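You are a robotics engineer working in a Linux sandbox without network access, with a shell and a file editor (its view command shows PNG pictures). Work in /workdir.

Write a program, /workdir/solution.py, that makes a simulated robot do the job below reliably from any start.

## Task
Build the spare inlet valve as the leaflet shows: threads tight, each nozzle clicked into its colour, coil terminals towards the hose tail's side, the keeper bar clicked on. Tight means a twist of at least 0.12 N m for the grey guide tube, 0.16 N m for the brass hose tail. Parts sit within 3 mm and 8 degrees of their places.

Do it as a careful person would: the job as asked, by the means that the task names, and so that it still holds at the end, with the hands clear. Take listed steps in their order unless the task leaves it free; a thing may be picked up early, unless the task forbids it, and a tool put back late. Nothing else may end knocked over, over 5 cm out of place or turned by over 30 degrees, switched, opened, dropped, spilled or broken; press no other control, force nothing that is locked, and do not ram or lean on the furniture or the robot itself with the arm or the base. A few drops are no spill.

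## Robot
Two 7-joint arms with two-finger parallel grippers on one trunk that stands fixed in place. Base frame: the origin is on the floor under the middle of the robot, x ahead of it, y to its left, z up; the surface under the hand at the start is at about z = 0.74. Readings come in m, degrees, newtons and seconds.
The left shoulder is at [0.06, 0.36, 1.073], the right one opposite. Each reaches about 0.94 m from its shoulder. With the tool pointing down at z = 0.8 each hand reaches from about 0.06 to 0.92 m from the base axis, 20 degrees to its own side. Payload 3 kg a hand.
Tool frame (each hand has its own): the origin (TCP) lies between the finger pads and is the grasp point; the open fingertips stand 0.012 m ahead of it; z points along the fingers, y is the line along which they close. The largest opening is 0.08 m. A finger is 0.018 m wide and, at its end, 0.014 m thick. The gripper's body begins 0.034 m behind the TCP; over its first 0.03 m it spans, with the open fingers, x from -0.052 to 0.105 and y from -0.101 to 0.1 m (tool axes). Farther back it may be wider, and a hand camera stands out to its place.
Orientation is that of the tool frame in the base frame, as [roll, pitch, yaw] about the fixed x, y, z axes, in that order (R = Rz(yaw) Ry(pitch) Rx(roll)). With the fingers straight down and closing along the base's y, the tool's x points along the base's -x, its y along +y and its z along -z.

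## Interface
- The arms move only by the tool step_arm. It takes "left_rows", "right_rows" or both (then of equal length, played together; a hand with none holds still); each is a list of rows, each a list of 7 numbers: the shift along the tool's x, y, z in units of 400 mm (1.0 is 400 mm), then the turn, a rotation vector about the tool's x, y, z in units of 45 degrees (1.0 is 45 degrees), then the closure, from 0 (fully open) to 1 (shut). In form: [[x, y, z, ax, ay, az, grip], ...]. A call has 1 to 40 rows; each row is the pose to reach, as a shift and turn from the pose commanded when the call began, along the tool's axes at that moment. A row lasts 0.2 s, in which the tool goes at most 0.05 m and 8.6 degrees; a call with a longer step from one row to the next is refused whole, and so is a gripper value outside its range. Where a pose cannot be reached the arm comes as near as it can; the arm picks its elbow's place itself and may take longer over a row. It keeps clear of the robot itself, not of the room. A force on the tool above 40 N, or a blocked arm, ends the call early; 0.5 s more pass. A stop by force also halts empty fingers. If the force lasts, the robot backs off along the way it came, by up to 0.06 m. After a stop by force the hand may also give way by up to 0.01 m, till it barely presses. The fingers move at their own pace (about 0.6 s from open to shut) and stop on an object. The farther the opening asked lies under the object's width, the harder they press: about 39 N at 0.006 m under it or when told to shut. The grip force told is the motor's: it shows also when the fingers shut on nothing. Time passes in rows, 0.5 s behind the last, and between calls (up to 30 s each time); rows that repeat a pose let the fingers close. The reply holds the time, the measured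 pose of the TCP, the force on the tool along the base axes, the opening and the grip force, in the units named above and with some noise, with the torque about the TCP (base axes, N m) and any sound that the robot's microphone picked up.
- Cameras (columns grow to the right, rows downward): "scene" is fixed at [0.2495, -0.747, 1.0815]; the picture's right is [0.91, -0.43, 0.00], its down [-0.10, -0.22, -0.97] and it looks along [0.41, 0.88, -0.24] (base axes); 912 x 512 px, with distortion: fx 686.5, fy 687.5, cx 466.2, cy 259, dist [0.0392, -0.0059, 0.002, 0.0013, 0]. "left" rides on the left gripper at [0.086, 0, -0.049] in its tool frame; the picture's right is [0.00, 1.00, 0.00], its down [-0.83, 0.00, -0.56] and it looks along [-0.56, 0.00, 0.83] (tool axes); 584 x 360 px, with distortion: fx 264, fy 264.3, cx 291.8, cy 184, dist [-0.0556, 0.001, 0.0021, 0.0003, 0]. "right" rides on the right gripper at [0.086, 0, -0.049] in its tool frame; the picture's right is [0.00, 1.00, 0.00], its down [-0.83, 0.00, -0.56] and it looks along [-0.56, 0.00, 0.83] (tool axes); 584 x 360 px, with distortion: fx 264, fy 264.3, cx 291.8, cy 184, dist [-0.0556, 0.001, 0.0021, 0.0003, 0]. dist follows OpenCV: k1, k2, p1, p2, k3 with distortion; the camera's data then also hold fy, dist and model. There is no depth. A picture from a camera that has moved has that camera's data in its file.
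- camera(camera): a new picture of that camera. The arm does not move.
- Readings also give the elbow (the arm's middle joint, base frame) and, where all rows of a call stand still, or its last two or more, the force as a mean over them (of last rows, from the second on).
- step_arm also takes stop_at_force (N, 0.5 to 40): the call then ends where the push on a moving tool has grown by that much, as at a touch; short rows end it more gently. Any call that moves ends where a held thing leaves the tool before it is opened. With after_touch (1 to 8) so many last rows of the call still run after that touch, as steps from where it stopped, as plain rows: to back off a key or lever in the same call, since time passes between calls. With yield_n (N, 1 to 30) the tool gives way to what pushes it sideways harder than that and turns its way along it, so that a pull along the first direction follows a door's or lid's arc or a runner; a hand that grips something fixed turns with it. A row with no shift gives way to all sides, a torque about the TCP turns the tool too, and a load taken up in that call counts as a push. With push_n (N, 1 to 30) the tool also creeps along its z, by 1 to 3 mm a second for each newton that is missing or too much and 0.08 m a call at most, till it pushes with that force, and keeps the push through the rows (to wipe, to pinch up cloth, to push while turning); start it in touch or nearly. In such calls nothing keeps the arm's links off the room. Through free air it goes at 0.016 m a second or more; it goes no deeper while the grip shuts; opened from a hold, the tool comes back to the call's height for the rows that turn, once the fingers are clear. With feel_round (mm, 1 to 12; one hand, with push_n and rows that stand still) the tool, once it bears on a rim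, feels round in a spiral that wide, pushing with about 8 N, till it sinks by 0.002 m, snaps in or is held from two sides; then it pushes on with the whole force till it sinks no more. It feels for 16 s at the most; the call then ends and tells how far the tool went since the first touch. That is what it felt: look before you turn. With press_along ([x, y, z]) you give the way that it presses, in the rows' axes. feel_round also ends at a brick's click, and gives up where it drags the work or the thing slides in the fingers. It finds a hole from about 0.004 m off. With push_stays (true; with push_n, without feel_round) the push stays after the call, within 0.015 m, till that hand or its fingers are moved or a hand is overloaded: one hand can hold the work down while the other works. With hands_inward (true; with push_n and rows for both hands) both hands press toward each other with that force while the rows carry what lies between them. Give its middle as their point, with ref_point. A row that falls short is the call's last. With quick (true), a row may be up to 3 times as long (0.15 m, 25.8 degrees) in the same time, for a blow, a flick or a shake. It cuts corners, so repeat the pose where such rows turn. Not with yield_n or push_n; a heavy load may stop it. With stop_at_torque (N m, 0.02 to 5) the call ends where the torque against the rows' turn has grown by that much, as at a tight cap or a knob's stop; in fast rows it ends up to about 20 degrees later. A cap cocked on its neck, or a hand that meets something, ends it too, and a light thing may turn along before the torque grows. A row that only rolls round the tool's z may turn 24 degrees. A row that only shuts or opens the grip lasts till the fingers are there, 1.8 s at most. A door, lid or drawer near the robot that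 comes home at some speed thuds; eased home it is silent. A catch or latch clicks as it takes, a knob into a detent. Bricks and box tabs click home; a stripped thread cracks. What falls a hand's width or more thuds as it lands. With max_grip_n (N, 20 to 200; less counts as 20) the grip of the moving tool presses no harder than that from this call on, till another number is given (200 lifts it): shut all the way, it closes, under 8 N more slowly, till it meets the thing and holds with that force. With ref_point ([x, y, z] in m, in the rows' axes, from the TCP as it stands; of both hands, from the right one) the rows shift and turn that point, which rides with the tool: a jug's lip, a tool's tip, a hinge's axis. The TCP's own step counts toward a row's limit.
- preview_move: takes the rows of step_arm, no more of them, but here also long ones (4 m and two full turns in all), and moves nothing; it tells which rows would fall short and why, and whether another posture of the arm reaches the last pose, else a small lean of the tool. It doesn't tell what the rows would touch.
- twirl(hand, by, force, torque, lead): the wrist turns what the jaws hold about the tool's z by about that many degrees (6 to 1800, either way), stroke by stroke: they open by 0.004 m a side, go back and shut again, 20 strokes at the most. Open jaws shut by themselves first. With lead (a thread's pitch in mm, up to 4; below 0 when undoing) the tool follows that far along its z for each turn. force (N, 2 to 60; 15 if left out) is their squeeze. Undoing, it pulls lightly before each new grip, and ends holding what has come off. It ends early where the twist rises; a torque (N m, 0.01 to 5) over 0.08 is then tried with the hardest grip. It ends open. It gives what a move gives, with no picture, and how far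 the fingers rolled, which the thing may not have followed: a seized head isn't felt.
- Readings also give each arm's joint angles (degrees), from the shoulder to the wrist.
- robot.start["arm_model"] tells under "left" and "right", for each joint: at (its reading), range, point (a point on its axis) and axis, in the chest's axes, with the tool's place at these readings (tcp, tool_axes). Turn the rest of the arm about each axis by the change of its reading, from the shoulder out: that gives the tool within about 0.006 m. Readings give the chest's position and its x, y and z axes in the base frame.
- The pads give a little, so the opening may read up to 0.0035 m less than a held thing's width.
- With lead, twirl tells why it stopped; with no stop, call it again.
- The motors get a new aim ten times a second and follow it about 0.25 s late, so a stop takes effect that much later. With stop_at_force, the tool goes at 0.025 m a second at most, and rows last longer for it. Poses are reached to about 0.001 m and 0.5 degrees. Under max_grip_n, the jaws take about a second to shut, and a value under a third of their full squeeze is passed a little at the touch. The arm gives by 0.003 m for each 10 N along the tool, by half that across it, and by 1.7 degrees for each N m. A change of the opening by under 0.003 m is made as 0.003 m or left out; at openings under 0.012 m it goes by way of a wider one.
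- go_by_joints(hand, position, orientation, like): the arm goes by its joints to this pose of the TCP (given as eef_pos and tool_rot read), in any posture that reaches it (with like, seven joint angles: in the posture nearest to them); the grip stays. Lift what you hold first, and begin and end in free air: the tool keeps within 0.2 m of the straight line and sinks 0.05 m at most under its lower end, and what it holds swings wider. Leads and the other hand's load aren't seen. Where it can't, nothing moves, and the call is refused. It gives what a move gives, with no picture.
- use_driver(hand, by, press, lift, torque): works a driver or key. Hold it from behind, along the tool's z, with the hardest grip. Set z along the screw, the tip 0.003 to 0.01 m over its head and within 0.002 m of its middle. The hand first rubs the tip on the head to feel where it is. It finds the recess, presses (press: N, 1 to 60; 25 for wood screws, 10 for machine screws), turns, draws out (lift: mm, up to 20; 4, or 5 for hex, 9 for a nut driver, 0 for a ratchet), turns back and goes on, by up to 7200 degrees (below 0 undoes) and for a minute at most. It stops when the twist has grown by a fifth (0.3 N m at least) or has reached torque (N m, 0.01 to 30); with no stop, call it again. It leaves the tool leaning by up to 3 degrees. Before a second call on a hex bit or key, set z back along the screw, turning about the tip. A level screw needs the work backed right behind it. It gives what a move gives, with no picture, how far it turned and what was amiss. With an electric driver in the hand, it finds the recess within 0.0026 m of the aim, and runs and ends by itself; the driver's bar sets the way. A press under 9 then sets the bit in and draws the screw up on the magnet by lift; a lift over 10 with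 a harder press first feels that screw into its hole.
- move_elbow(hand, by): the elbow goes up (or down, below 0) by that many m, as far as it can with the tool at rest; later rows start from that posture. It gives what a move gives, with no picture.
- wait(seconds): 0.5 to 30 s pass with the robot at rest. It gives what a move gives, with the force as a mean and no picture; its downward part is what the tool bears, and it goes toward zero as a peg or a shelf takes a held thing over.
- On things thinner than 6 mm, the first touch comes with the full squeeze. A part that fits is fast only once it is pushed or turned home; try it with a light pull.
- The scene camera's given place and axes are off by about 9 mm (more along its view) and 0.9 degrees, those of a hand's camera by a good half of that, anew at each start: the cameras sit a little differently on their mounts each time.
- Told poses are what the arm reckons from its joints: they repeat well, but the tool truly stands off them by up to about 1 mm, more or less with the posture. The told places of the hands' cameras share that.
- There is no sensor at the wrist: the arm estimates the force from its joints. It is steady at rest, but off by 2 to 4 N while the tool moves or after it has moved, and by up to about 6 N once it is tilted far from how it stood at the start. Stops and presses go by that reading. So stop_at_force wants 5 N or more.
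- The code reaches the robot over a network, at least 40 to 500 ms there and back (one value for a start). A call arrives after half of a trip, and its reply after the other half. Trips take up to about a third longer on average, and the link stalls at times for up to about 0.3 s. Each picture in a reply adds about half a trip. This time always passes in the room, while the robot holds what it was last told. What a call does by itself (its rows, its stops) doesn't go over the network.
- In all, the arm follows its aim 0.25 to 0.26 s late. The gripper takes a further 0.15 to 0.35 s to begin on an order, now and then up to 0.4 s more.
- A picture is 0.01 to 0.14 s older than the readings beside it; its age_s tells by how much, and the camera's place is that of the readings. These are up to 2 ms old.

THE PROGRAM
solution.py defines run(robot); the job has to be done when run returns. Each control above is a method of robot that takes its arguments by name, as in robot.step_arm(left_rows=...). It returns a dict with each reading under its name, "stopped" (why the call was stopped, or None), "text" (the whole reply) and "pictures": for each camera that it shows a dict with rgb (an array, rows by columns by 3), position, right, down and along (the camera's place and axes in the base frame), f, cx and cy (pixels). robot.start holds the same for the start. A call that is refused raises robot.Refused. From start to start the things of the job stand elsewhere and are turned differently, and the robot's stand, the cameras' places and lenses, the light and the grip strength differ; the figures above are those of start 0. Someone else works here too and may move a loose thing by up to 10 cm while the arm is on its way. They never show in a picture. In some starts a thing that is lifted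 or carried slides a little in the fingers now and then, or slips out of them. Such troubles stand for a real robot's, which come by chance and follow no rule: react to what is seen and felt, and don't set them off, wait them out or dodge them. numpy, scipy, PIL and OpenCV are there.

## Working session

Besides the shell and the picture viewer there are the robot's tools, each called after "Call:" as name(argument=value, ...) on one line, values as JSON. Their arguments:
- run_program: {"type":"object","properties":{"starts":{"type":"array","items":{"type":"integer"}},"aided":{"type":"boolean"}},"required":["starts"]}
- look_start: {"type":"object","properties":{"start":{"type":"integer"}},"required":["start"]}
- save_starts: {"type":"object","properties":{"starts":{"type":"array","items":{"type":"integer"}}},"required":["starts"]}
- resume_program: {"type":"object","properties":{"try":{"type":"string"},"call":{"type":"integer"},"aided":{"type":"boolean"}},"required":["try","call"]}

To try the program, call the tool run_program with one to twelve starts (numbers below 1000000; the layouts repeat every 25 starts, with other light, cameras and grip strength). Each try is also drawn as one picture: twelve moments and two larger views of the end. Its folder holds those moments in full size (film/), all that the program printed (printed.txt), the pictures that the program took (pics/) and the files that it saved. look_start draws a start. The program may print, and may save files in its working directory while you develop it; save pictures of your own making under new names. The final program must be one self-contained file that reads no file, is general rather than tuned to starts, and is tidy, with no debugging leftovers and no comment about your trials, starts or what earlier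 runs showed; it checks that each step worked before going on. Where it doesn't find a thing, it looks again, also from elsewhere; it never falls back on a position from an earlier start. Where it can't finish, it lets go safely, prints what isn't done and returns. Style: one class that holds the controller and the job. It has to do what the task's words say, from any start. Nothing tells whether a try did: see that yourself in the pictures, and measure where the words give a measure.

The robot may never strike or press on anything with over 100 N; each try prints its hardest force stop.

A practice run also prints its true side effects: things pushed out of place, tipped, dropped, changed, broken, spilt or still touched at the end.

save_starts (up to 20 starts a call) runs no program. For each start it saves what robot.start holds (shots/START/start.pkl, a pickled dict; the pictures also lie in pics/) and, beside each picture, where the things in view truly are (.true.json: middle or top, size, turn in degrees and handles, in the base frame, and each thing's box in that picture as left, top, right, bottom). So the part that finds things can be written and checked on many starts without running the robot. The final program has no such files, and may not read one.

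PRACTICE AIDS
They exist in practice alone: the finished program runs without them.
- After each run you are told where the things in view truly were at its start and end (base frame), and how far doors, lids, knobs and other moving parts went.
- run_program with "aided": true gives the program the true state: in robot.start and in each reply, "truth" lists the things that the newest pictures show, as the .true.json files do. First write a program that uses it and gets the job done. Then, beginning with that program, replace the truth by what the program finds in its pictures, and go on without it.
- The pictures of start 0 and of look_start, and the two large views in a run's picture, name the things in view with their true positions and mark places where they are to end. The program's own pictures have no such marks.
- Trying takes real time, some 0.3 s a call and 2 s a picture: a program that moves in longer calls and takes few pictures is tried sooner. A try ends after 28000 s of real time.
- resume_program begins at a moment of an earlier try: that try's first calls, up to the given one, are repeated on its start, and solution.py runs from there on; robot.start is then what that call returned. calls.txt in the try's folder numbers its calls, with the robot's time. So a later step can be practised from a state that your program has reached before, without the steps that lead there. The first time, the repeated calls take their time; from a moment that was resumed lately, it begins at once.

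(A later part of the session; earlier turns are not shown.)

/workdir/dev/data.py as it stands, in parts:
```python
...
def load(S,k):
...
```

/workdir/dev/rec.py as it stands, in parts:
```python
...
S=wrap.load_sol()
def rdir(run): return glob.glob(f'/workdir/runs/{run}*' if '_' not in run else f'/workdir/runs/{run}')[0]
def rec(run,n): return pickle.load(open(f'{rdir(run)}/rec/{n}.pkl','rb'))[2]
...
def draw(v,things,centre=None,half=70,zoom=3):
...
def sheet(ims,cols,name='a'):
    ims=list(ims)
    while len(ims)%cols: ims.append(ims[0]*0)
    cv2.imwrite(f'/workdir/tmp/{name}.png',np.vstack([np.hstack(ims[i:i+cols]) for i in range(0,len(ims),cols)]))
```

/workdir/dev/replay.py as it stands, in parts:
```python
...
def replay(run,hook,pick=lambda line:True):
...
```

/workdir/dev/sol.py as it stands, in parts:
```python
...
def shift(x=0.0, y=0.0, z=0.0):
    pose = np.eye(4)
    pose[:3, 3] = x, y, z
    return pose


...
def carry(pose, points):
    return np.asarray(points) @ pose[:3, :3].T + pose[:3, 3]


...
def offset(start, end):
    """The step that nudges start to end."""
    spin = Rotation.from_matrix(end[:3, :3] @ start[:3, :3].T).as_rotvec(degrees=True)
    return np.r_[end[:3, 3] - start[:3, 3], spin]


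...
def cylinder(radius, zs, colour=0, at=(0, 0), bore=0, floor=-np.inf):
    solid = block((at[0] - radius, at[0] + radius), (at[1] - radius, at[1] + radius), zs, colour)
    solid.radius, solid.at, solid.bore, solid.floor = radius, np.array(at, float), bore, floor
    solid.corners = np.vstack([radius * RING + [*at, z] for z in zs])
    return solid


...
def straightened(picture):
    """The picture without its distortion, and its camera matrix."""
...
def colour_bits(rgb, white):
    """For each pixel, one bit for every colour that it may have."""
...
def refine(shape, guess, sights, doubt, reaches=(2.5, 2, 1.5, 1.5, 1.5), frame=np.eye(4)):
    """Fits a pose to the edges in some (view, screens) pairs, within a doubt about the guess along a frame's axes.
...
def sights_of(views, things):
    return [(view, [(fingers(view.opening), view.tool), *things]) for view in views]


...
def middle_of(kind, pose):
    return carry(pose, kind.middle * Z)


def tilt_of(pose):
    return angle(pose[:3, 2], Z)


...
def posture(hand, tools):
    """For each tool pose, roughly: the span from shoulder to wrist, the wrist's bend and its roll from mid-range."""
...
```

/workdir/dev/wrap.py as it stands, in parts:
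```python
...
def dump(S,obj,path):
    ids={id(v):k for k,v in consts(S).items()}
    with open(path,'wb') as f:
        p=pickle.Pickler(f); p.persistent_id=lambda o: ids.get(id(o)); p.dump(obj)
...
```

```bash
cd /workdir && cat dev/wrap.py dev/rec.py dev/build.py dev/lg.sh dev/lm.sh dev/c.sh dev/tt.py dev/t_loc.py; ls runs | tail -30; df -h /workdir | tail -1
```

```text
"dev wrapper: logs calls, records replies, pickles states. cfg.json: {state: path, stop: n transfers, until: step index}"
import sys, os, json, pickle, time, builtins, traceback, io, shutil
sys.path.insert(0,'/workdir/dev')
import numpy as np, cv2
cv2.setNumThreads(1)
np.set_printoptions(precision=2,suppress=True,linewidth=200)
def load_sol(path='/workdir/dev/sol.py'):
    import types
    S=types.ModuleType('sol'); sys.modules['sol']=S
    exec(compile(open(path).read(),path,'exec'),S.__dict__); return S
def consts(S):
    c={k.name:k for k in S.KINDS}; c.update({'s'+k.name:k.shape for k in S.KINDS}); c.update(BODY=S.BODY,LEAFLET=S.LEAFLET); return c
def dump(S,obj,path):
    ids={id(v):k for k,v in consts(S).items()}
    with open(path,'wb') as f:
        p=pickle.Pickler(f); p.persistent_id=lambda o: ids.get(id(o)); p.dump(obj)
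def undump(S,path):
    u=pickle.Unpickler(open(path,'rb')); u.persistent_load=consts(S).__getitem__; return u.load()
SK=('robot','advance','survey','mishap','make_room')
class Halt(BaseException): pass
SKIP=('stops so far','stopped in','left_','right_','chest','t:','left joints','right joints')
class Proxy:
    def __init__(s,robot,n,log):
        s.robot,s.start,s.n,s.log,s.Refused=robot,robot.start,n,log,robot.Refused; s.truth=robot.start.get('truth'); s.t=0
        os.makedirs('rec',exist_ok=True); pickle.dump(dict(robot.start),open('rec/start.pkl','wb'))
    def __getattr__(s,name):
        def call(**kw):
            who='>'.join([f.name for f in traceback.extract_stack() if f.filename.endswith('sol.py') and f.name not in('play','build','advance','run','<listcomp>')][-3:])
            try: r=getattr(s.robot,name)(**kw)
            except Exception as e:
                s.log(f'REFUSED {name} {who} {e}'); raise
            s.n+=1; s.truth=r.get('truth') or s.truth; s.t=r.get('t',s.t)
            pickle.dump((name,kw,dict(r)),open(f'rec/{s.n}.pkl','wb'))
            if name=='camera': s.log(f'#{s.n} {who} cam {kw["camera"]}'); return r
            hs=[h for h in('left','right') if h+'_rows' in kw or kw.get('hand')==h]
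            o={k:v for k,v in kw.items() if not k.endswith('_rows') and k not in('hand','press_along')}
            f=lambda v,m=1,d=1:','.join(f'{x*m:.{d}f}' for x in v)
            t=f'#{s.n} t{r["t"]:.0f} {who}'+''.join(f' {h[0].upper()}[{len(kw.get(h+"_rows",[]))}] {f(r[h+"_eef_pos"],1000)} F{f(r[h+"_contact_force"],1,0)} Tz{r[h+"_torque"][2]:.2f} w{r[h+"_gripper_width"]*1000:.1f}/{r[h+"_finger_force"]:.0f}' for h in hs)
            ex=[l for l in r['text'].split('\n') if l and not l.startswith(SKIP)]
            s.log(t+(f' {o}' if o else '')+(f' STOP {r["stopped"]}' if r['stopped'] else '')+(f' {ex}' if ex else ''))
            return r
        return call
def run(robot):
    cfg=json.load(open('/workdir/dev/cfg.json'))
    open('sol.py','w').write(''.join(open(f'/workdir/dev/p{k}.py').read() for k in (1,2,3)))
    S=load_sol(os.path.abspath('sol.py')); S.DBG=1
    fh=open('log.txt','w')
    def log(*a):
        builtins.print(*[round(float(x),2) if isinstance(x,(float,np.floating)) else x for x in a],file=fh,flush=True)
    S.print=log
    st=undump(S,cfg['state']) if cfg.get('state') and robot.start['t']>0 else None
    px=Proxy(robot,st['n'] if st else 0,log)
    if st:
        b=S.ValveBuilder.__new__(S.ValveBuilder); vars(b).update(st['vars']); b.robot=px
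        if cfg.get('patch'): exec(cfg['patch'],dict(S=S,b=b,np=np))
    else: b=S.ValveBuilder(px)
    adv=b.advance; count=[0]; t0=time.time()
    def advance(*a,**k):
        dump(S,dict(n=px.n,vars={k:v for k,v in vars(b).items() if k not in SK}),f'rec/state{px.n}.pkl')
        if count[0]>=cfg.get('stop',999) or a[0][0].kind.name==cfg.get('until'): raise Halt
        count[0]+=1; log(f'=== advance {a[0][0].kind.name} state{px.n} real {time.time()-t0:.0f} cpu {time.process_time():.0f}')
        return adv(*a,**k)
    b.advance=advance; nm=[0]; mr=b.make_room
    def make_room():
        dump(S,dict(n=px.n,vars={k:v for k,v in vars(b).items() if k not in SK}),f'rec/state{px.n}.pkl'); log(f'=== room state{px.n}'); mr()
    b.make_room=make_room
    def mishap():
        nm[0]+=1; dump(S,dict(n=px.n,vars={k:v for k,v in vars(b).items() if k not in SK}),f'rec/state{px.n}.pkl'); log(f'MISHAP at {px.n}', '' if sys.exc_info()[0] is RuntimeError else traceback.format_exc().replace('\n',' ')[-300:])
        if nm[0]>=cfg.get('mishaps',5): raise Halt
    b.mishap=mishap
    if cfg.get('order') and not st:
        sv=b.survey
        def survey(): sv(); b.steps=[b.steps[k] for k in cfg['order']]
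        b.survey=survey
    try:
        if cfg.get('probe'): exec(open(cfg['probe']).read(),dict(S=S,b=b,np=np,log=log,print=log,px=px))
        else: b.build()
    except Halt: log('halt')
    except Exception: log(traceback.format_exc()); print(traceback.format_exc()[-300:])
    log('end',px.n,px.t,time.time()-t0); import resource; print('mishaps',nm[0],'done',sum(s.done for q in b.steps for s in q),'real',round(time.time()-t0),'MB',resource.getrusage(0).ru_maxrss//1024)
import sys,glob,pickle,re,os,time
sys.path.insert(0,'/workdir/dev')
import build, wrap, numpy as np, cv2
S=wrap.load_sol()
def rdir(run): return glob.glob(f'/workdir/runs/{run}*' if '_' not in run else f'/workdir/runs/{run}')[0]
def rec(run,n): return pickle.load(open(f'{rdir(run)}/rec/{n}.pkl','rb'))[2]
def states(run): return sorted(int(re.search(r'state(\d+)',f)[1]) for f in glob.glob(rdir(run)+'/rec/state*'))
def builder(run,n):
    m=max([s for s in states(run) if s<=n] or states(run)[:1]); st=wrap.undump(S,f'{rdir(run)}/rec/state{m}.pkl')
    b=S.ValveBuilder.__new__(S.ValveBuilder); vars(b).update(st['vars']); return b
def view(run,n,b):
    r=rec(run,n); m=n
    while 't' not in rec(run,m): m-=1
    b.reading=rec(run,m); h=next(iter(r['pictures']))
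    b.robot=S.Record(camera=lambda camera:r); v=b.look(h); v.truth=r.get('truth'); return v
def calls(run,pat): return [int(m[1]) for m in re.finditer(r'^#(\d+) .*'+pat,open(rdir(run)+'/log.txt').read(),re.M)]
def draw(v,things,centre=None,half=70,zoom=3):
    im=np.clip(v.rgb*220/v.white.max(),0,255).astype(np.uint8)[...,::-1]; im=cv2.resize(im,None,fx=zoom,fy=zoom,interpolation=cv2.INTER_CUBIC)
    for k,(shape,pose) in enumerate(things):
        e=S.carry(S.inv(pose),S.eye_of(v)[:3,3]); p,_=S.outline(shape,e); p=p[~S.screened(shape,e,p)]
        for x,y in (S.project(v,S.carry(pose,p))+.5)*zoom-.5:
            if abs(x)+abs(y)<1e5: cv2.circle(im,(int(x),int(y)),1,[(0,0,255),(0,255,0),(0,255,255),(255,0,255)][k%4],-1)
    if centre is not None:
        c=S.project(v,centre)*zoom; im=cv2.getRectSubPix(im,(2*half*zoom,2*half*zoom),tuple(map(float,c)))
    return im
def sheet(ims,cols,name='a'):
    ims=list(ims)
    while len(ims)%cols: ims.append(ims[0]*0)
    cv2.imwrite(f'/workdir/tmp/{name}.png',np.vstack([np.hstack(ims[i:i+cols]) for i in range(0,len(ims),cols)]))
open('/workdir/dev/sol.py','w').write(''.join(open(f'/workdir/dev/p{k}.py').read() for k in (1,2,3)))
#!/bin/bash
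# lg.sh RUN [pattern] : non-call lines of the log (plus calls that match pattern), compacted
f=$(ls -d /workdir/runs/$1*|head -1)/log.txt
grep -E "^[^#0-9]${2:+|$2}" $f | sed -E "s/stopped in row [0-9]+ \((left|right) hand\): //g; s/the force on the tool changed[^[]*/force /; s/; the commanded pose is now the measured one//g; s/, 'force .*//; s/\['force .*//; s/ real [0-9]+ cpu [0-9]+//; s/=== advance/=/; s/([0-9]\.[0-9])[0-9]([] ])/\1\2/g; s/-0\. /0 /g; s/([0-9])\. /\1 /g; s/ +/ /g; s/\[ /[/g; s/ \]/]/g" | cut -c1-${W:-190} | awk '/^(=|#|Mis|review|The|end|halt)/{printf "\n%s",$0;next}{printf " | %s",$0}END{print ""}'
#!/bin/bash
# lm.sh RUN : only the steps that ended in a mishap or needed a second try
W=400 /workdir/dev/lg.sh $1 | sed -E 's/ \| (loose|twist|strokes) [^|]*//g; s/np.float32//g' | awk '{l[NR]=$0} END{for(i=1;i<=NR;i++) if(l[i]~/^Mis|^end|^The|^Not|Traceback/||l[i+1]~/^Mis/||gsub(/in hand/,"in hand",l[i])>1) print l[i]}' | cut -c1-${C:-520}
#!/bin/bash
sed -n "/^#$2 /,/^#$3 /p" /workdir/runs/$1/log.txt | grep '^#' | sed -E "s/stopped in row ([0-9]+) \((left|right) hand\): the force on the tool changed[^[]*/r\1 /; s/'stop_at_force': //; s/\['force .*//; s/[a-z_]+>([a-z_]+>[a-z_]+)/\1/" | cut -c1-${4:-125}
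"tt.py RUN namepart x y : track of a thing in the truth"
from rec import *
run,name=sys.argv[1:3]; last=None
for n in range(1,2000):
    f=f'{rdir(run)}/rec/{n}.pkl'
    if not os.path.exists(f): continue
    nm,kw,r=pickle.load(open(f,'rb'))
    if nm!='camera': continue
    T=[(np.round(np.array(t['centre'])*1000).astype(int).tolist(),round(t.get('tilt',0))) for t in r.get('truth') or [] if name in t['name']]
    seen=getattr(S,'seen',[]); S.seen=seen
    new=[t for t in T if not any(np.abs(np.subtract(t[0],s[0])).max()<=3 for s in seen)]
    if new: print(n,new); seen+=new
from replay import *
S.DBG=1; pat=sys.argv[1]
SL={2:[(-6,-3,0,3,6),(-3,0,3,6,9)],1:[(0,),np.arange(-5,13,2.5)]}
def hook(O,b):
    O.old=getattr(O,'old',O.locate)
    def locate(kind,pose,views,things,spans,doubt,frame):
        r=O.old(kind,pose,views,things,spans,doubt,frame); q=S.locate(kind,pose,views,things,SL[len(views)],doubt,frame)
        f=lambda p:S.offset(S.inv(frame)@pose,S.inv(frame)@p)[[0,2,4]].round(1)
        N[0]+=1
        if S.norm(f(q[0])[:2])>2 or abs(f(q[0])[2])>4 or q[1]<.6: print(run[-1],b.robot.n,kind.name[:5],len(views),f(r[0]),'->',f(q[0]),'%.2f %.2f'%(q[1],S.locate.support))
        return r
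    O.locate=locate
N=[0]
for run in sys.argv[2:]: replay(run,hook,lambda blk:re.search(pat,blk))
print(N)
008_start27
008_start3
008_start4
008_start5
008_start6
008_start7
008_start8
008_start9
009_start2
010_start2
011_start0
011_start2
012_start0
013_start0
014_start0
014_start1
014_start2
014_start3
015_start0
015_start1
015_start2
015_start3
015_start4
015_start6
016_start10
016_start11
016_start5
016_start7
016_start8
016_start9
/dev/vda        252G  3.8G   78G   5% /
```

```bash
cd /workdir/dev && cat t_post.py; cat replay.py; python3 - <<'E'
import pickle
s=pickle.load(open('/workdir/runs/016_start10/rec/start.pkl','rb'))
m=s['arm_model']['left']
print(type(m), m.keys() if isinstance(m,dict) else '')
print(m)
E
```

```text
import re,glob,numpy as np
exec(open('/workdir/dev/p1.py').read()+open('/workdir/dev/p2.py').read())
np.set_printoptions(precision=0,suppress=True)
seen=set()
for f in sorted(glob.glob('/workdir/runs/00[4-79]*/printed.txt')):
    for l in open(f):
        m=re.search(r'(left|right) (\[.*?\]) (\[.*?\]) F.* q (\[.*?\])',l)
        if not m: continue
        h=m[1];p,r,q=map(eval,m.groups()[1:])
        key=(h,round(q[6]/25),round(q[4]/25),round(q[3]/30))
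        if key in seen: continue
        seen.add(key)
        T=shift(*np.array(p)*1e3);T[:3,:3]=Rotation.from_euler('xyz',r,degrees=True).as_matrix()
        tools=T
        s,b,_=posture(h,T)
        forearm = flange = T[:3,3]-207*T[:3,2]-SHOULDER*[1,SIDE[h],1]
        for _ in range(3):
            o=across(forearm,T[:3,2]);w=flange-88*o;sp=norm(w);c=min((sp**2+393**2-327**2)/(2*393*sp),1);forearm=c*unit(w)+np.sqrt(1-c*c)*across(-Z,unit(w))
        x,y,z=forearm@T[:3,:3]
        print(h[0],np.array(p)*1e3,np.array(r),'q',np.array(q),'span %.0f bend %.0f roll %.0f'%(s,b,np.degrees(np.arctan2(y,-x))))
"replay(run, hook, pick): runs the run's own sol.py on its recorded replies, one advance per state"
from rec import *
import types
class End(BaseException): pass
class Replay:
    Refused=type('Refused',(Exception,),{})
    def __init__(s,run,n): s.run,s.n=run,n
    def __getattr__(s,name):
        def call(**kw):
            s.n+=1
            try: nm,_,r=pickle.load(open(f'{rdir(s.run)}/rec/{s.n}.pkl','rb'))
            except FileNotFoundError: raise End
            if nm!=name: raise End
            return r
        return call
def replay(run,hook,pick=lambda line:True):
    O=wrap.load_sol(rdir(run)+'/sol.py'); O.print=lambda *a:None
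    log=open(rdir(run)+'/log.txt').read()
    for blk in log.split('=== advance ')[1:]:
        n=int(re.search(r'state(\d+)',blk)[1])
        if not pick(blk): continue
        b=O.ValveBuilder.__new__(O.ValveBuilder); vars(b).update(wrap.undump(O,f'{rdir(run)}/rec/state{n}.pkl')['vars']); b.robot=Replay(run,n)
        hook(O,b)
        step=next(s for s in b.steps if not all(q.done for q in s))
        try: b.advance([q for q in step if not q.done])
        except (End,RuntimeError): pass
<class 'dict'> dict_keys(['at', 'range', 'point', 'axis', 'slides', 'tcp', 'tool_axes'])
{'at': [7.06, -1.35, 2.42, 121.14, 0.04, 60.09, 9.49], 'range': [[-164.0, 164.0], [-99.0, 99.0], [-164.0, 164.0], [6.0, 174.0], [-164.0, 164.0], [-33.0, 179.0], [-209.0, 119.0]], 'point': [[0.06, 0.36, 0.0], [0.06, 0.36, 0.0], [0.0526, 0.3609, 0.3159], [0.1339, 0.3473, 0.3179], [0.5031, 0.2858, 0.1987], [0.5031, 0.2858, 0.1987], [0.5901, 0.2713, 0.0919]], 'axis': [[0.0, 0.0, -1.0], [0.1229, 0.9924, 0.0], [0.0234, -0.0029, -0.9997], [0.1647, 0.9863, 0.001], [-0.8561, 0.1424, 0.4968], [0.1643, 0.9864, 0.0003], [-0.0022, 0.0, 1.0]], 'slides': [False, False, False, False, False, False, False], 'tcp': [0.5903, 0.2713, -0.0081], 'tool_axes': [[-1.0, -0.0005, -0.0022], [-0.0005, 1.0, 0.0], [0.0022, 0.0, -1.0]]}
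```

```bash
cd /workdir && W=260 dev/lg.sh 016_start10 | tail -22 | cut -c1-300
```

```text
 | leaflet 45.17 | body right [657.8 109.8 750.9] 0.53 | body left [658.7 110.0 751.5] 0.51 | [0.8 0.9 0.8 0.7] [0 0 0 0.] | missing []
=== room state26
= strainer state26 | inspect 0.8 0.3 [1.2 0.4 -0.0 0 0 -0.4] [] | route strainer [646.0 272.1 751.2] 0.0 0.6 left seat | in hand [-0.6 0.0 0.3 0.0 0.5 0] 0.9 0.32 | foot -0.18
review body [0.3 0.3 0.3] 0.53 | stra [-0.6 0.0 -1.1 0.1 0.8 0] 0.7 0.4 []
= hose tail state44 | inspect 0.8 0.2 [0.5 0.6 0.2 -0.2 -0.8 -0.1] [] | route hose tail [480.7 410.8 747.1] 24.7 4.1 left seat | REFUSED step_arm insert>travel>follow row 1 steps farther than a row can; nothing moved
Mishap: row 1 steps farther than a row can; nothing moved. | MISHAP at 52 Traceback (most recent call last): |  File "/workdir/runs/016_start10/sol.py", line 1710, in build |  self.assemble() |  ~~~~~~~~~~~~~^^ |  File "/workdir/runs/016_start10/sol.py", line 1693, in assemble |  self.advance(seats)
Mishap: the left hand did not get where it was sent (None). | MISHAP at 58 
Mishap: the left hand did not get where it was sent (None). | MISHAP at 61 
Mishap: the left hand did not get where it was sent (None). | MISHAP at 64 
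Mishap: the left hand did not get where it was sent (None). | MISHAP at 67 
Mishap: the left hand did not get where it was sent (None). | MISHAP at 69 
Mishap: the left hand did not get where it was sent (None). | MISHAP at 71 
halt
end 71 156.6 223.16
```

```bash
cd /workdir/dev && cat > t_post.py <<'E'
from rec import *
rows=[]
for run in sorted(glob.glob('/workdir/runs/01[56]_*')):
    for f in glob.glob(run+'/rec/[0-9]*.pkl'):
        if os.path.getsize(f)>1e5: continue
        nm,kw,r=pickle.load(open(f,'rb'))
        for h in S.SIDE:
            if h+'_rows' in kw:
                T=S.shift(*1000*np.array(r[h+'_eef_pos'])); T[:3,:3]=S.Rotation.from_euler('xyz',r[h+'_tool_rot'],degrees=True).as_matrix()
                rows.append((run[-11:],int(os.path.basename(f)[:-4]),h,T,np.array(r[h+'_joint angles']),np.array(r[h+'_elbow'])*1000))
pickle.dump(rows,open('/workdir/tmp/joints.pkl','wb'))
P=np.array([S.posture(h,T) for _,_,h,T,q,e in rows]); Q=np.array([r[4] for r in rows])
print(len(rows))
for lo in range(0,130,10):
    k=(P[:,1]>=lo)&(P[:,1]<lo+10)
    if k.any(): print('bend',lo,k.sum(),'q6',np.percentile(Q[k,5],[0,5,50,95,100]),'|q5|',np.percentile(abs(Q[k,4]),[50,95,100]),'|q3|',np.percentile(abs(Q[k,2]),[50,95,100]),'span',np.percentile(P[k,0],[0,50,100]))
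for r,p in sorted(zip(rows,P),key=lambda x:x[0][:2]):
    if r[0].endswith('start10') and 43<r[1]<60: print(r[1],r[2],r[3][:3,3].round(),r[3][:3,2],r[4].round(),p.round())
E
python3 t_post.py
```

```text
6418
bend 10 14 q6 [-24.1  -22.93   4.25   7.74   7.8 ] |q5| [149.5  160.55 161.  ] |q3| [ 8.   12.48 12.8 ] span [251.54 398.65 584.93]
bend 20 74 q6 [-33.1  -32.94  16.45  29.54  33.1 ] |q5| [ 16.2 164.8 164.8] |q3| [14.1  20.51 22.4 ] span [332.19 410.83 691.71]
bend 30 307 q6 [10.3  16.39 24.6  31.6  35.7 ] |q5| [12.4 50.6 76.3] |q3| [12.1  39.75 47.6 ] span [345.21 472.57 711.75]
bend 40 781 q6 [17.3 24.3 35.1 40.3 47.6] |q5| [10.4 39.9 64.6] |q3| [11.7 39.9 61.1] span [353.85 536.24 706.19]
bend 50 1871 q6 [25.5 36.  43.9 49.  54.9] |q5| [ 9.4 35.6 66.2] |q3| [ 12.8   45.25 121.  ] span [354.93 599.41 711.64]
bend 60 2648 q6 [32.2 48.7 54.  58.7 64.9] |q5| [ 9.7  31.67 79.  ] |q3| [10.7 33.9 66.7] span [412.82 657.97 714.08]
bend 70 707 q6 [45.1  58.4  61.1  64.77 75.6 ] |q5| [12.4  29.25 72.  ] |q3| [13. 29. 66.] span [476.87 690.22 715.  ]
bend 80 13 q6 [44.5 44.5 68.9 72.9 74.1] |q5| [28.2  70.24 74.5 ] |q3| [31.8 67.5 67.5] span [554.62 634.6  706.25]
bend 90 3 q6 [82.9 82.9 82.9 83.8 83.9] |q5| [9.8 9.8 9.8] |q3| [5.3  5.39 5.4 ] span [644.91 646.54 646.84]
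45 left [474. 411. 821.] [ 0. -0. -1.] [ -2.  10.  -4. 153.   3.  17.   6.] [332.  29.  53.]
47 left [450. 410. 816.] [ 0.4   0.01 -0.91] [  8.  14.  -8. 144. 149.   2.  32.] [252.  14.  48.]
49 left [454. 410. 804.] [ 0.42  0.   -0.91] [  9.  16. -10. 144. 150.   5.  30.] [260.  17.  47.]
50 left [466. 411. 779.] [ 0.42  0.   -0.91] [ 10.  21. -11. 141. 152.   8.  29.] [284.  19.  45.]
51 left [466. 411. 779.] [ 0.42  0.   -0.91] [ 10.  21. -11. 141. 152.   8.  29.] [284.  19.  45.]
52 left [619. 295. 823.] [ 0.23 -0.   -0.97] [  1.  42.  10.  94. 164. -33. 100.] [435.  22. -45.]
53 left [575. 278. 789.] [ 0.26 -0.   -0.97] [  7.  38.   7. 106. 160. -22. 104.] [399.  11. -42.]
54 left [575. 278. 789.] [ 0.26  0.   -0.97] [  8.  38.   7. 107. 160. -22. 104.] [398.  11. -41.]
55 left [575. 278. 789.] [ 0.26  0.   -0.97] [  8.  38.   7. 107. 160. -22. 104.] [399.  11. -41.]
56 left [566. 277. 822.] [ 0.26 -0.   -0.96] [  6.  33.   8. 110. 161. -24. 103.] [381.  14. -43.]
57 left [562. 335. 860.] [ 0.19 -0.   -0.98] [ -8.  30.  15. 108. 165. -32. 118.] [377.  25. -31.]
58 left [561. 337. 861.] [ 0.19 -0.   -0.98] [ -8.  30.  15. 108. 165. -32. 117.] [376.  25. -31.]
59 left [556. 337. 880.] [ 0.2   0.   -0.98] [ -9.  27.  16. 110. 165. -33. 118.] [368.  26. -30.]
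```

```bash
cd /workdir/dev && for r in 015_start0 015_start2 015_start3 016_start7 016_start9 016_start11; do echo $r; W=420 ./lg.sh $r | grep nozzle | sed -E 's/inspect [^|]*\|//; s/^= [a-z]+ nozzle//' | cut -c1-330; done
```

```text
015_start0
 state427 |  route yellow nozzle [749.2 -279.6 747.9] 92.3 1.4 right handover seat | handover [626.7 -149.7 805.2] [1.0 0.1 0.2 0.0 -1.0 0.4] 0.9 0.61 | in hand [-0.6 -0.0 -0.1 -0.0 -1.5 0] 0.9 0.51 | foot 30.2 31 | foot 25.1 25.5
 state460 |  route green nozzle [835.6 -214.9 747.2] 90.1 4.2 right handover seat | handover [627.1 -150.0 800.1] [1.1 0.4 -0.2 -0.1 1.2 0.9] 0.9 0.39 | in hand [-0.3 -0.0 -0.7 0.0 -1.2 0] 0.9 0.22 | foot 31.6 31 | foot 24.8 25.5
 state499 |  route red nozzle [527.6 -158.8 747.3] 90.4 14.9 left rough 
 state510 |  route red nozzle [561.6 195.7 758.2] 90.1 5.4 left handover seat | handover [629.4 269.7 802.5] [0.7 0 0 0.0 2.3 -1.1] 0.9 0.47 | in hand [-0.5 0.0 0.0 0 0.9 0] 0.9 0.42 | foot 30.7 31 | foot 24.7 25.5
 state545 |  route blue nozzle [614.8 -225.9 758.0] 89.0 20.2 right rough 
 state556 |  route blue nozzle [564.8 209.0 758.8] 91.9 4.0 left handover seat | handover [630.2 270.5 800.4] [0.3 -0.4 0.3 -0.0 0.1 0.2] 0.9 0.49 | in hand [-0.6 0.0 0.1 0.0 -0.7 0] 0.9 0.41 | foot 30.9 31 | foot 25.0 25.5
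015_start2
 state446 |  route red nozzle [784.4 -303.0 746.7] 90.0 2.5 right handover seat | handover [738.2 -99.6 816.6] [1.2 0.0 -0.6 -0.0 1.7 -0.7] 0.9 0.57 | in hand [-0.5 0.1 -0.7 -0.0 -1.3 0] 0.9 0.47 | foot 30.6 31 | foot 25.1 25.5
 state479 |  route yellow nozzle [625 -369.7 747.4] 92.0 5.3 right handover seat
Mishap: the right hand met something on its way to the yellow nozzle. | MISHAP at 486 | missing []
 state500 |  route green nozzle [668.4 -346.7 758.5] 93.1 4.1 right handover seat | handover [738.0 -99.4 818.7] [0.7 0.2 -0.1 0.0 -0.0 -1.1] 0.9 0.48 | in hand [-0.3 0.0 0.1 0.0 -0.2 0] 0.9 0.48 | foot 30.9 31 | foot 25.0 25.5
 state537 |  route blue nozzle [723.7 -375.0 759.4] 178.1 1.5 right handover seat | handover [738.1 -38.7 871.1] [1.7 0.1 -1.2 -0.9 -5.3 -0.1] 0.9 0.48 | in hand [-0.1 -0.0 -0.3 0 -0.7 0] 0.9 0.4 | foot 29.9 31 | foot 25.0 25.5
 state576 |  route yellow nozzle [625.1 -369.5 747.0] 91.0 15.5 right handover seat
Mishap: the right hand met something on its way to the yellow nozzle. | MISHAP at 585 | missing []
 state599 |  route yellow nozzle [624.8 -369.8 747.4] 91.9 18.0 right rough 
Mishap: the right hand met something on its way to the yellow nozzle. | MISHAP at 606 | missing []
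 state620 |  route yellow nozzle [624.8 -369.4 747.3] 91.8 20.3 right handover seat | handover [737.0 -98.9 831.0] [1.5 -0.0 -0.0 0.2 -0.1 0.9] 0.9 0.61 | in hand [-0.6 -0.0 -0.3 0.0 -0.6 0] 0.9 0.53 | foot 31.0 31 | foot 25.6 25.5
015_start3
 state473 |  route yellow nozzle [704.9 -178.8 758.7] 92.5 4.9 right handover seat | handover [736.9 -100.7 805.4] [0.1 -0.1 0.2 -0.0 0.8 -0.9] 0.9 0.54 | in hand [-0.4 0.0 0.1 -0.0 0.3 0] 0.9 0.54 | foot 31.2 31 | foot 24.9 25.5
 state509 |  route blue nozzle [552.7 -251.8 747.2] 90.9 1.7 right handover seat | handover [737.1 -100.3 800.3] [0.1 0.1 0.1 0.0 1 0.3] 0.9 0.57 | in hand [-0.3 0.0 0.1 0 -1.6 0] 0.9 0.54 | foot 31.2 31 | foot 26.1 25.5
 state544 |  route green nozzle [667.8 -207.2 746.3] 86.6 16.0 right rough 
 state556 |  route green nozzle [553.7 -28.0 758.0] 90.5 4.3 left handover seat | handover [716.5 -70.4 809.3] [0.7 0.4 -0.3 0.0 0.4 0.4] 0.9 0.5 | in hand [-0.2 0.0 -0.6 0.0 1.1 0] 0.9 0.36 | foot 30.1 31 | in hand [-0.2 -0.0 -1.3 -0.0 -0.4 0] 0.8 0.38 | foot 42.7 31 | foot 38.2 31 | in hand [-0.2 -0.0 0.3 -0.0 1.5 0] 0.8 0.31 
Mishap: the green nozzle did not go into its seat. | MISHAP at 623 | missing []
 state641 |  route red nozzle [628.3 -176.9 757.4] 87.2 17.3 right rough 
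 state653 |  route red nozzle [513.1 252.3 759.0] 93.3 4.2 left handover seat | handover [578.6 319.6 801.8] [1.2 0.1 -0.5 -0.0 -1.8 -0.7] 0.9 0.48 | in hand [-0.5 -0.0 -0.8 0 -0.6 0] 0.9 0.47 | foot 22.9 31 | in hand [-0.4 -0.0 -0.2 0 -0.9 0] 0.9 0.46 | foot 22.5 31 | in hand [-0.5 -0.0 0.5 0 0.6 0] 0.9 0.52 | foot 22.1 31
Mishap: the red nozzle did not go into its seat. | MISHAP at 739 | missing []
 state757 |  route red nozzle [521.7 248.8 750.8] 0.0 0.8 left seat | in hand [-0.7 -0.0 -0.0 -0.0 -2.1 0] 0.9 0.35 | foot 22.8 31 | in hand [-0.7 -0.0 -0.0 -0.0 -2.2 0] 0.9 0.39 | foot 22.0 31 | in hand [-0.7 0.0 0.3 -0.0 -0.4 0] 0.9 0.47 | foot 22.3 31
Mishap: the red nozzle did not go into its seat. | MISHAP at 829 | missing []
 state846 |  route red nozzle [522.2 250.9 750.8] 0.0 1.0 left seat | in hand [-0.6 0.0 0.2 -0.0 -1.8 0] 0.8 0.39 | foot 22.0 31 | in hand [-0.6 0.1 0.1 -0.0 -1.8 0] 0.9 0.4 | foot 22.5 31 | in hand [-0.6 0.1 0.3 0 -0.2 0] 0.9 0.51 | foot 22.4 31
Mishap: the red nozzle did not go into its seat. | MISHAP at 918 | missing ['red nozzle'] | missing ['red nozzle'] | missing ['red nozzle']
 state989 |  route green nozzle [582.1 -73.6 784.8] 10.4 9.5 right seat
016_start7
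 state478 |  route red nozzle [634.1 -270.5 747.1] 90.3 7.0 right handover seat | handover [627.2 -149.9 812.7] [1.1 0.2 0 0 1.7 -0.3] 0.9 0.54 | in hand [0.2 0.0 -1.9 0 2.7 0] 0.9 0.34 | foot -1.02 | click True -1.11
 state514 |  route blue nozzle [602.6 -285.3 747.7] 92.0 13.0 right rough 
 state526 |  route blue nozzle [562.4 193.9 758.3] 90.9 4.3 right handover seat | handover [668.3 209.7 817.9] [1.2 0.1 -0.4 0.0 0.5 -1.4] 0.9 0.55 | in hand [-0.5 0 -0.8 0.0 -1.2 0] 0.9 0.44 | foot -1.21 | click True -1.41
 state562 |  route green nozzle [584.8 -266.6 747.3] 90.9 15.5 right rough 
 state575 |  route green nozzle [562.5 194.6 758.4] 91.1 4.9 right handover seat | handover [668.6 209.7 820.7] [-0.5 0.3 2.4 0.1 -1 -1.9] 0.9 0.41 | in hand [-0.1 0.0 0.2 0.0 2.8 0] 0.9 0.25 | foot 0.59 | click True 0.2
 state610 |  route yellow nozzle [575.8 -232.7 757.5] 86.6 19.6 right rough 
 state623 |  route yellow nozzle [566.7 190.0 758.1] 90.3 6.5 right handover seat | handover [668.6 210.4 817.0] [0.9 0.2 0.1 -0.0 -0.4 0.4] 0.9 0.62 | in hand [-0.4 0.0 -0.0 0 -0.2 0] 0.9 0.53 | foot 0.09 | click True -0.41
016_start9
 state466 |  route red nozzle [607.5 -358.8 758.1] 90.4 4.1 right handover seat | handover [609.1 -250.0 806.2] [1.1 0.8 -2.2 -0.0 9.8 0.3] 0.9 0.41 | in hand [-0.0 0.0 -0.4 0.0 -1.1 0] 0.9 0.35 | foot 1.19 | click False 4.8 | in hand [-0.2 0.0 0.0 0.0 -0.7 0] 0.9 0.33 | foot 0.1 | click False 3.71 | in hand [-0.2 0.0 -0.1 0.0 -
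 state545 |  route green nozzle [548.1 -382.8 746.9] 89.6 2.1 right handover seat | handover [608.0 -250.5 806.7] [1.3 0.4 -1.4 0 1.4 0.3] 0.9 0.34 | in hand [-0.1 0.0 -1.8 0.0 0.0 0] 0.9 0.3 | foot -2.91 | click False -1.51
 state587 |  route yellow nozzle [524.4 -342.1 747.8] 92.3 13.8 right handover seat | handover [608.2 -249.6 809.1] [1.1 0.4 -0.6 -0.0 -1.5 -0.9] 0.9 0.53 | in hand [-0.5 -0.1 -0.3 -0.0 -1.9 0] 0.9 0.49 | foot -0.51 | click True -1.21
 state628 |  route blue nozzle [682.6 -324.5 758.2] 90.6 17.9 right rough 
 state642 |  route blue nozzle [563.9 104.2 757.7] 88.4 4.8 right handover seat | handover [768.3 20.2 819.6] [1.5 0.2 -0.1 -0.0 0.8 0.3] 0.9 0.36 | in hand [-0.1 0.1 0.2 0.0 0.7 0] 0.9 0.21 | foot 0.29 | click True -0.41
Mishap: a red nozzle is not in its seat. | MISHAP at 683 
 state704
Mishap: the red nozzle cannot be reached. | MISHAP at 704 
 state724
Mishap: the red nozzle cannot be reached. | MISHAP at 724 
 state744
Mishap: the red nozzle cannot be reached. | MISHAP at 744 
 state765
Mishap: the red nozzle cannot be reached. | MISHAP at 765 
 state786
Mishap: the red nozzle cannot be reached. | MISHAP at 786 
 state806
Mishap: the red nozzle cannot be reached. | MISHAP at 806 
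016_start11
 state521 |  route green nozzle [695.2 -290.9 758.1] 91.0 5.3 right handover seat | handover [677.5 -199.8 812.1] [1.3 0.5 0.2 0.0 0.3 0.0] 0.9 0.49 | in hand [-0.3 -0.0 -0.4 -0.0 -0.3 0] 0.9 0.37 | foot -0.89 | click True -1.29
 state556 |  route blue nozzle [599.2 -269.8 757.6] 88.7 8.4 right handover seat | handover [658.1 -200 803.1] [2.1 0.7 -0.4 -0.1 3.5 1.1] 0.9 0.49 | in hand [0.4 0.0 -2.3 0.0 1.4 -0.0] 1.0 0.33 | foot -0.96 | click True -0.95
 state594 |  route yellow nozzle [781.1 -303.2 746.4] 87.4 14.2 right rough 
 state607 |  route yellow nozzle [618.2 161.4 757.9] 90.2 4.9 left handover seat | handover [678.0 190.4 809.7] [-0.5 0.4 -0.6 0 1.3 -0.0] 0.9 0.51 | in hand [-0.6 0.0 -0.3 -0.0 -1.5 0] 0.9 0.48 | foot 0.62 | click True -0.28
 state642 |  route red nozzle [883.3 -250.2 746.4] 87.5 27.0 right rough 
 state654 |  route red nozzle [612.2 156.9 757.8] 90.0 5.7 left handover seat | handover [677.3 190.5 805.3] [-0.7 0.8 1.0 0.0 -6.8 -0.2] 0.9 0.47 | in hand [0.0 0.0 -0.0 -0.0 -0.7 0] 0.9 0.27 | foot 2.52 | foot -0.98 | click True -0.18
```

```bash
cd /workdir/dev && cat > t_ho.py <<'E'
"collects locate inputs of all runs into tmp/locs.pkl"
from replay import *
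import copy
out=[]
def hook(O,b):
    O.old=getattr(O,'old',O.locate)
    def locate(kind,pose,views,things,*a):
        r=O.old(kind,pose,views,things,*a)
        n=b.robot.n; tr=rec(run,n).get('truth')
        out.append(dict(run=run,n=n,kind=kind.name,pose=pose,tool=a[-1],fit=r[0],things=[([dict(vars(s)) for s in sh],p) for sh,p in things],truth=tr,
            views=[dict(hand=v.hand,tool=v.tool,mount=v.mount.copy(),opening=v.opening,white=v.white,n=n-2*(len(views)-1-k)) for k,v in enumerate(views)]))
        return r
    O.locate=locate
for run in sys.argv[1:]:
    replay(run,hook,lambda blk:'nozzle' in blk.split('\n')[0]); print(run,len(out),flush=True)
pickle.dump(out,open('/workdir/tmp/locs.pkl','wb'))
E
time python3 t_ho.py 015_start0 015_start2 015_start3 016_start7 016_start9 016_start11
```

```text
015_start0 8
015_start2 16
015_start3 34
016_start7 42
016_start9 52
Still running in the background as job /tmp/bash_jobs.1000/f199c38f5c4c (pid 7454).
```

```bash
cd /workdir/dev && cat > locs.py <<'E'
from rec import *
L=pickle.load(open('/workdir/tmp/locs.pkl','rb')); K={k.name:k for k in S.KINDS}
def case(c):
    vs=[]
    for v in c['views']:
        pic=rec(c['run'],v['n'])['pictures'][v['hand']]; rgb,lens=S.straightened(pic)
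        vs.append(S.Record(**v,rgb=rgb,lens=lens,smooth=cv2.GaussianBlur(rgb,(0,0),.5),bits=S.colour_bits(rgb,v['white'])))
    return K[c['kind']],c['pose'],vs,[([S.Record(**s) for s in sh],p) for sh,p in c['things']],c['tool']
def truth(c):
    T=[t for t in c['truth'] or [] if c['kind'].split()[0] in t['name'] and 'nozzle' in t['name']]
    return T and T[0]
def rel(c,p): return S.offset(S.inv(c['tool'])@c['pose'],S.inv(c['tool'])@p)
E
cat > t_x.py <<'E'
from locs import *
ims=[]
for i,c in enumerate(L):
    t=truth(c)
    if c['run'][:3]=='016': print(i,c['run'],c['n'],c['kind'][:5],len(c['views']),rel(c,c['fit'])[[0,2,4]].round(1),'fit tilt',round(S.tilt_of(c['fit']),1),'guess',round(S.tilt_of(c['pose']),1),t and (t.get('tilt'),(np.array(t['centre'])*1000-S.carry(c['fit'],[0,0,9.75])).round(1)))
    if len(c['views'])==2 and (abs(rel(c,c['fit'])[4])>6 or i==50):
        kind,pose,vs,things,tool=case(c)
        for v in vs: ims+=[draw(v,[],S.middle_of(kind,pose),28,5),draw(v,[(kind.shape,c['fit']),(kind.shape,pose)],S.middle_of(kind,pose),28,5)]
sheet(ims,4)
E
python3 t_x.py
```

```text
34 016_start7 491 red n 2 [ 1.1 -0.   1.8] fit tilt 47.0 guess 45.3 (44, array([0.2, 0.6, 0.4]))
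35 016_start7 499 red n 1 [ 0.3 -1.9  2.8] fit tilt 2.5 guess 0.4 (3, array([-0.1,  0.4,  0.2]))
36 016_start7 540 blue  2 [ 1.3 -0.4  0.6] fit tilt 58.4 guess 57.8 []
37 016_start7 549 blue  1 [-0.5 -0.9 -1.2] fit tilt 1.2 guess 0.3 []
38 016_start7 588 green 2 [-0.5  2.4 -1. ] fit tilt 54.8 guess 55.7 (55, array([-0. , -0.4,  0.5]))
39 016_start7 596 green 1 [-0.1  0.3  2.8] fit tilt 2.4 guess 0.4 (2, array([-0.1,  0.2, -0.3]))
40 016_start7 636 yello 2 [ 1.   0.1 -0.4] fit tilt 57.4 guess 57.9 (55, array([-0.4,  1.2,  0.2]))
41 016_start7 645 yello 1 [-0.5 -0.  -0.3] fit tilt 0.5 guess 0.2 (3, array([-0.9,  0.4,  0.8]))
42 016_start9 479 red n 2 [ 1.1 -2.3  9.8] fit tilt 50.2 guess 40.3 (39, array([-0.4,  1.9,  0.5]))
43 016_start9 487 red n 1 [-0.1 -0.5 -1.1] fit tilt 1.1 guess 0.0 (12, array([-0.9,  0.4,  0.4]))
44 016_start9 507 red n 1 [-0.3  0.1 -0.8] fit tilt 2.1 guess 1.3 (21, array([-1.4, -0. ,  1.9]))
45 016_start9 526 red n 1 [-0.3 -0.2 -1.6] fit tilt 3.1 guess 1.4 (29, array([-1.5,  0.5,  3.4]))
46 016_start9 560 green 2 [ 1.3 -1.5  1.4] fit tilt 46.2 guess 44.8 (45, array([-0.7,  2.5,  0.4]))
47 016_start9 568 green 1 [-0.1 -1.9  0.1] fit tilt 0.2 guess 0.3 (1, array([-1.9, -0.5,  1.7]))
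48 016_start9 604 yello 2 [ 1.2 -0.6 -1.6] fit tilt 44.5 guess 46.0 (43, array([0.4, 1. , 0.3]))
49 016_start9 613 yello 1 [-0.6 -0.3 -2. ] fit tilt 2.2 guess 0.3 (1, array([-1.1,  0.6,  0.6]))
50 016_start9 655 blue  2 [ 1.6 -0.1  0.8] fit tilt 60.1 guess 59.3 []
51 016_start9 663 blue  1 [-0.2  0.2  0.7] fit tilt 0.7 guess 0.1 []
52 016_start11 534 green 2 [1.4 0.2 0.4] fit tilt 48.3 guess 48.0 (47, array([-0.1,  1.3,  1.5]))
53 016_start11 542 green 1 [-0.4 -0.4 -0.4] fit tilt 0.4 guess 0.2 (2, array([-0.6,  0.1,  0.8]))
54 016_start11 570 blue  2 [ 2.1 -0.5  3.5] fit tilt 37.9 guess 34.4 []
55 016_start11 579 blue  1 [ 0.5 -2.4  1.4] fit tilt 1.2 guess 0.3 []
56 016_start11 621 yello 2 [-0.6 -0.6  1.3] fit tilt 43.8 guess 42.5 (43, array([ 0.4, -0.8,  0.3]))
57 016_start11 629 yello 1 [-0.6 -0.4 -1.6] fit tilt 1.5 guess 0.0 (2, array([-0. , -0.4, -0.2]))
58 016_start11 669 red n 2 [-0.7  1.  -6.8] fit tilt 33.3 guess 40.2 (40, array([-0.2,  0. , -0.3]))
59 016_start11 678 red n 1 [ 0.  -0.1 -0.7] fit tilt 0.9 guess 0.2 (7, array([ 0.7, -0.2, -0.1]))
```

View /workdir/tmp/a.png

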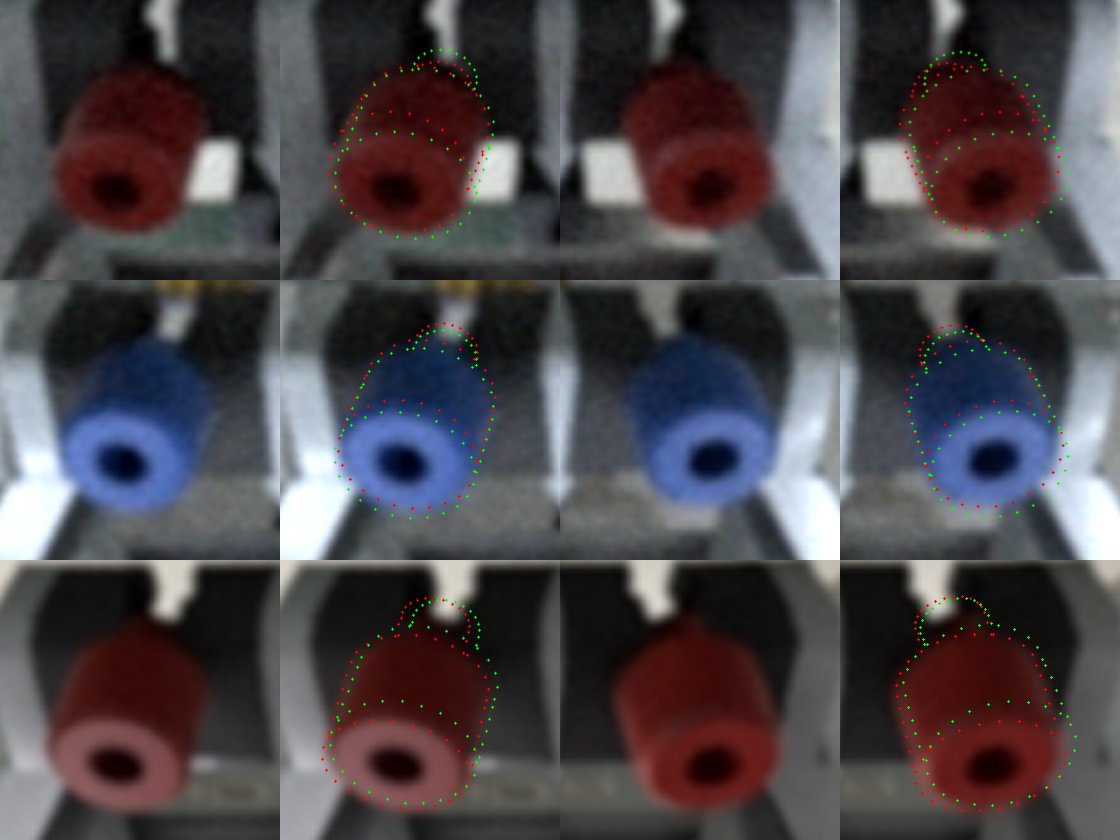

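```bash
cd /workdir/dev && cat > t_x.py <<'E'
from rec import *
for run in [os.path.basename(d) for d in sorted(glob.glob('/workdir/runs/01[56]_*'))]:
    lines=open(rdir(run)+'/log.txt').read().split('\n'); n=0; pend=None; out=[]
    for l in lines:
        m=re.match(r'#(\d+)',l)
        if m: n=int(m[1])
        if l.startswith('route'): kind=l.split('[')[0][6:].strip(); pend=None
        if l.startswith('handover'):
            v=[float(x) for x in re.findall(r'-?\d+\.\d*',l)]; pend=np.array(v[3:9])
        if l.startswith('in hand') and pend is not None and 'nozzle' not in kind:
            v=[float(x) for x in re.findall(r'-?\d+\.\d*',l)]
            r=rec(run,n-1); T=rec(run,n).get('truth') or []; h=next(iter(rec(run,n)['pictures'])); p=np.array(r[h+'_eef_pos'])
            T=[t for t in T if np.linalg.norm(np.array(t['centre'])-p)<.03]
            out.append(f"{kind[:2]} {pend[0]:.0f},{pend[2]:.0f},{pend[4]:.0f}>{v[0]:.0f},{v[2]:.0f},{v[4]:.0f}"+(f" T{T[0].get('tilt',0)}" if T else '')); pend=None
    print(run,' | '.join(out))
E
python3 t_x.py
```

```text
015_start0 gu -8,-3,1>1,8,-1 T3
015_start1 pl -1,2,0>0,1,0 T1 | pl -1,3,-2>0,1,0 T1 | gu -1,2,-0>1,-0,0 T1 | gu -7,1,-1>1,7,2 T1 | gu -1,2,-2>0,-1,-2 T2
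015_start2 pl 1,3,-4>0,-1,-1 T2 | gu -8,6,-0>1,7,1 T2 | gu 1,-0,-1>1,-1,-0 T1
015_start3 pl -1,1,-2>0,0,-1 T2 | gu -8,-0,1>0,9,3 T1 | gu 1,-0,-0>1,0,2 T0 | gu 0,-0,0>1,-1,1 T1
015_start4 pl 1,1,-2>0,-0,-1 T1
015_start6 gu -7,-4,1>0,8,2 T1 | gu -1,-0,-0>0,1,2 T0 | gu -8,2,0>0,8,3 T1
016_start10 
016_start11 gu 1,2,-0>0,0,0 T1 | gu -3,1,-0>1,-0,-0 T1 | gu 1,0,0>1,-1,-1 T0
016_start5 
016_start7 pl -1,2,-3>0,-0,-2 T2 | gu 1,-1,-1>1,-1,2 T1 | gu 2,-2,-1>1,-1,1 T1 | gu 3,-0,-1>1,-1,1 T1
016_start8 pl 0,1,-1>0,-1,0 T1 | gu 2,3,-7>0,-0,1 T1 | gu -1,1,0>0,0,1 T1
016_start9 pl 0,0,1>0,-2,1 T2 | gu 2,-0,-1>1,-1,0 T1 | gu -0,1,-1>1,-1,-1 T0
```

```bash
cd /workdir/dev && cat > t_x.py <<'E'
from locs import *
import itertools
C=[(c,case(c)) for i,c in enumerate(L) if not (c['run']=='015_start3' and i>21) and i not in (43,44,45,59)]
def score(bore,top,r,neck,rs=3.6):
    sh=[S.cylinder(rs,(0,neck),1),S.cylinder(r,(neck,top),1,bore=bore,floor=neck+1)]
    out=[[],[]]
    for c,(kind,pose,vs,things,tool) in C:
        g=c['fit'] if abs(rel(c,c['fit'])[4])<5 else pose
        p,s=S.refine(sh,g,S.sights_of(vs,things),[2,1,2,3,3,3],(3,2.5,2,1.5,1.5,1.5),tool); out[len(vs)-1].append(s)
    return np.round([np.mean(o) for o in out],3)
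print(len(C))
for b in (0,2.2,2.5,2.8,3.1): print('bore',b,score(b,19.5,7,8.5))
for t in (18.5,19,20,20.5): print('top',t,score(2.6,t,7,8.5))
for r in (6.6,6.8,7.2): print('r',r,score(2.6,19.5,r,8.5))
E
time python3 t_x.py
```

```text
44
bore 0 [0.5  0.48]
bore 2.2 [0.39 0.45]
bore 2.5 [0.4  0.47]
bore 2.8 [0.43 0.47]
bore 3.1 [0.41 0.44]
top 18.5 [0.34 0.44]
top 19 [0.4  0.46]
top 20 [0.43 0.5 ]
top 20.5 [0.4  0.49]
r 6.6 [0.41 0.44]
r 6.8 [0.4  0.45]
r 7.2 [0.42 0.52]
real	0m14.876s
user	0m14.670s
sys	0m0.376s
```

```bash
cd /workdir/dev && cat > t_x.py <<'E'
from locs import *
import itertools
C=[(c,case(c)) for i,c in enumerate(L) if not (c['run']=='015_start3' and i>21) and i not in (43,44,45,59)]
def score(bore,top,r,neck,rs=3.6):
    sh=[S.cylinder(rs,(0,neck),1),S.cylinder(r,(neck,top),1,bore=bore,floor=neck+1)]
    out=[[],[]]
    for c,(kind,pose,vs,things,tool) in C:
        g=c['fit'] if abs(rel(c,c['fit'])[4])<5 else pose
        p,s=S.refine(sh,g,S.sights_of(vs,things),[2,1,2,3,3,3],(3,2.5,2,1.5,1.5,1.5),tool); out[len(vs)-1].append(s)
    return np.round([np.mean(o) for o in out],3)
x=np.array([2.7,20,7.2,8.5,3.6]); best=score(*x)
for it in range(2):
  for k,st in enumerate([.15,.3,.1,.5,.2]):
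    for d in (1,-1):
        while True:
            y=x.copy(); y[k]+=d*st; s=score(*y)
            if s.sum()>best.sum(): x,best=y,s
            else: break
  print(x,best)
ims=[]
for i in (35,37,41,43,44,45,47,59):
    c=L[i]; kind,pose,vs,things,tool=case(c); ims.append(draw(vs[0],[],S.middle_of(kind,pose),34,4))
sheet(ims,4)
E
time python3 t_x.py
```

```text
[ 2.7 19.7  7.2  8.5  3.8] [0.5  0.52]
[ 2.7 19.7  7.2  8.5  3.8] [0.5  0.52]
real	0m27.240s
user	0m27.011s
sys	0m0.375s
```

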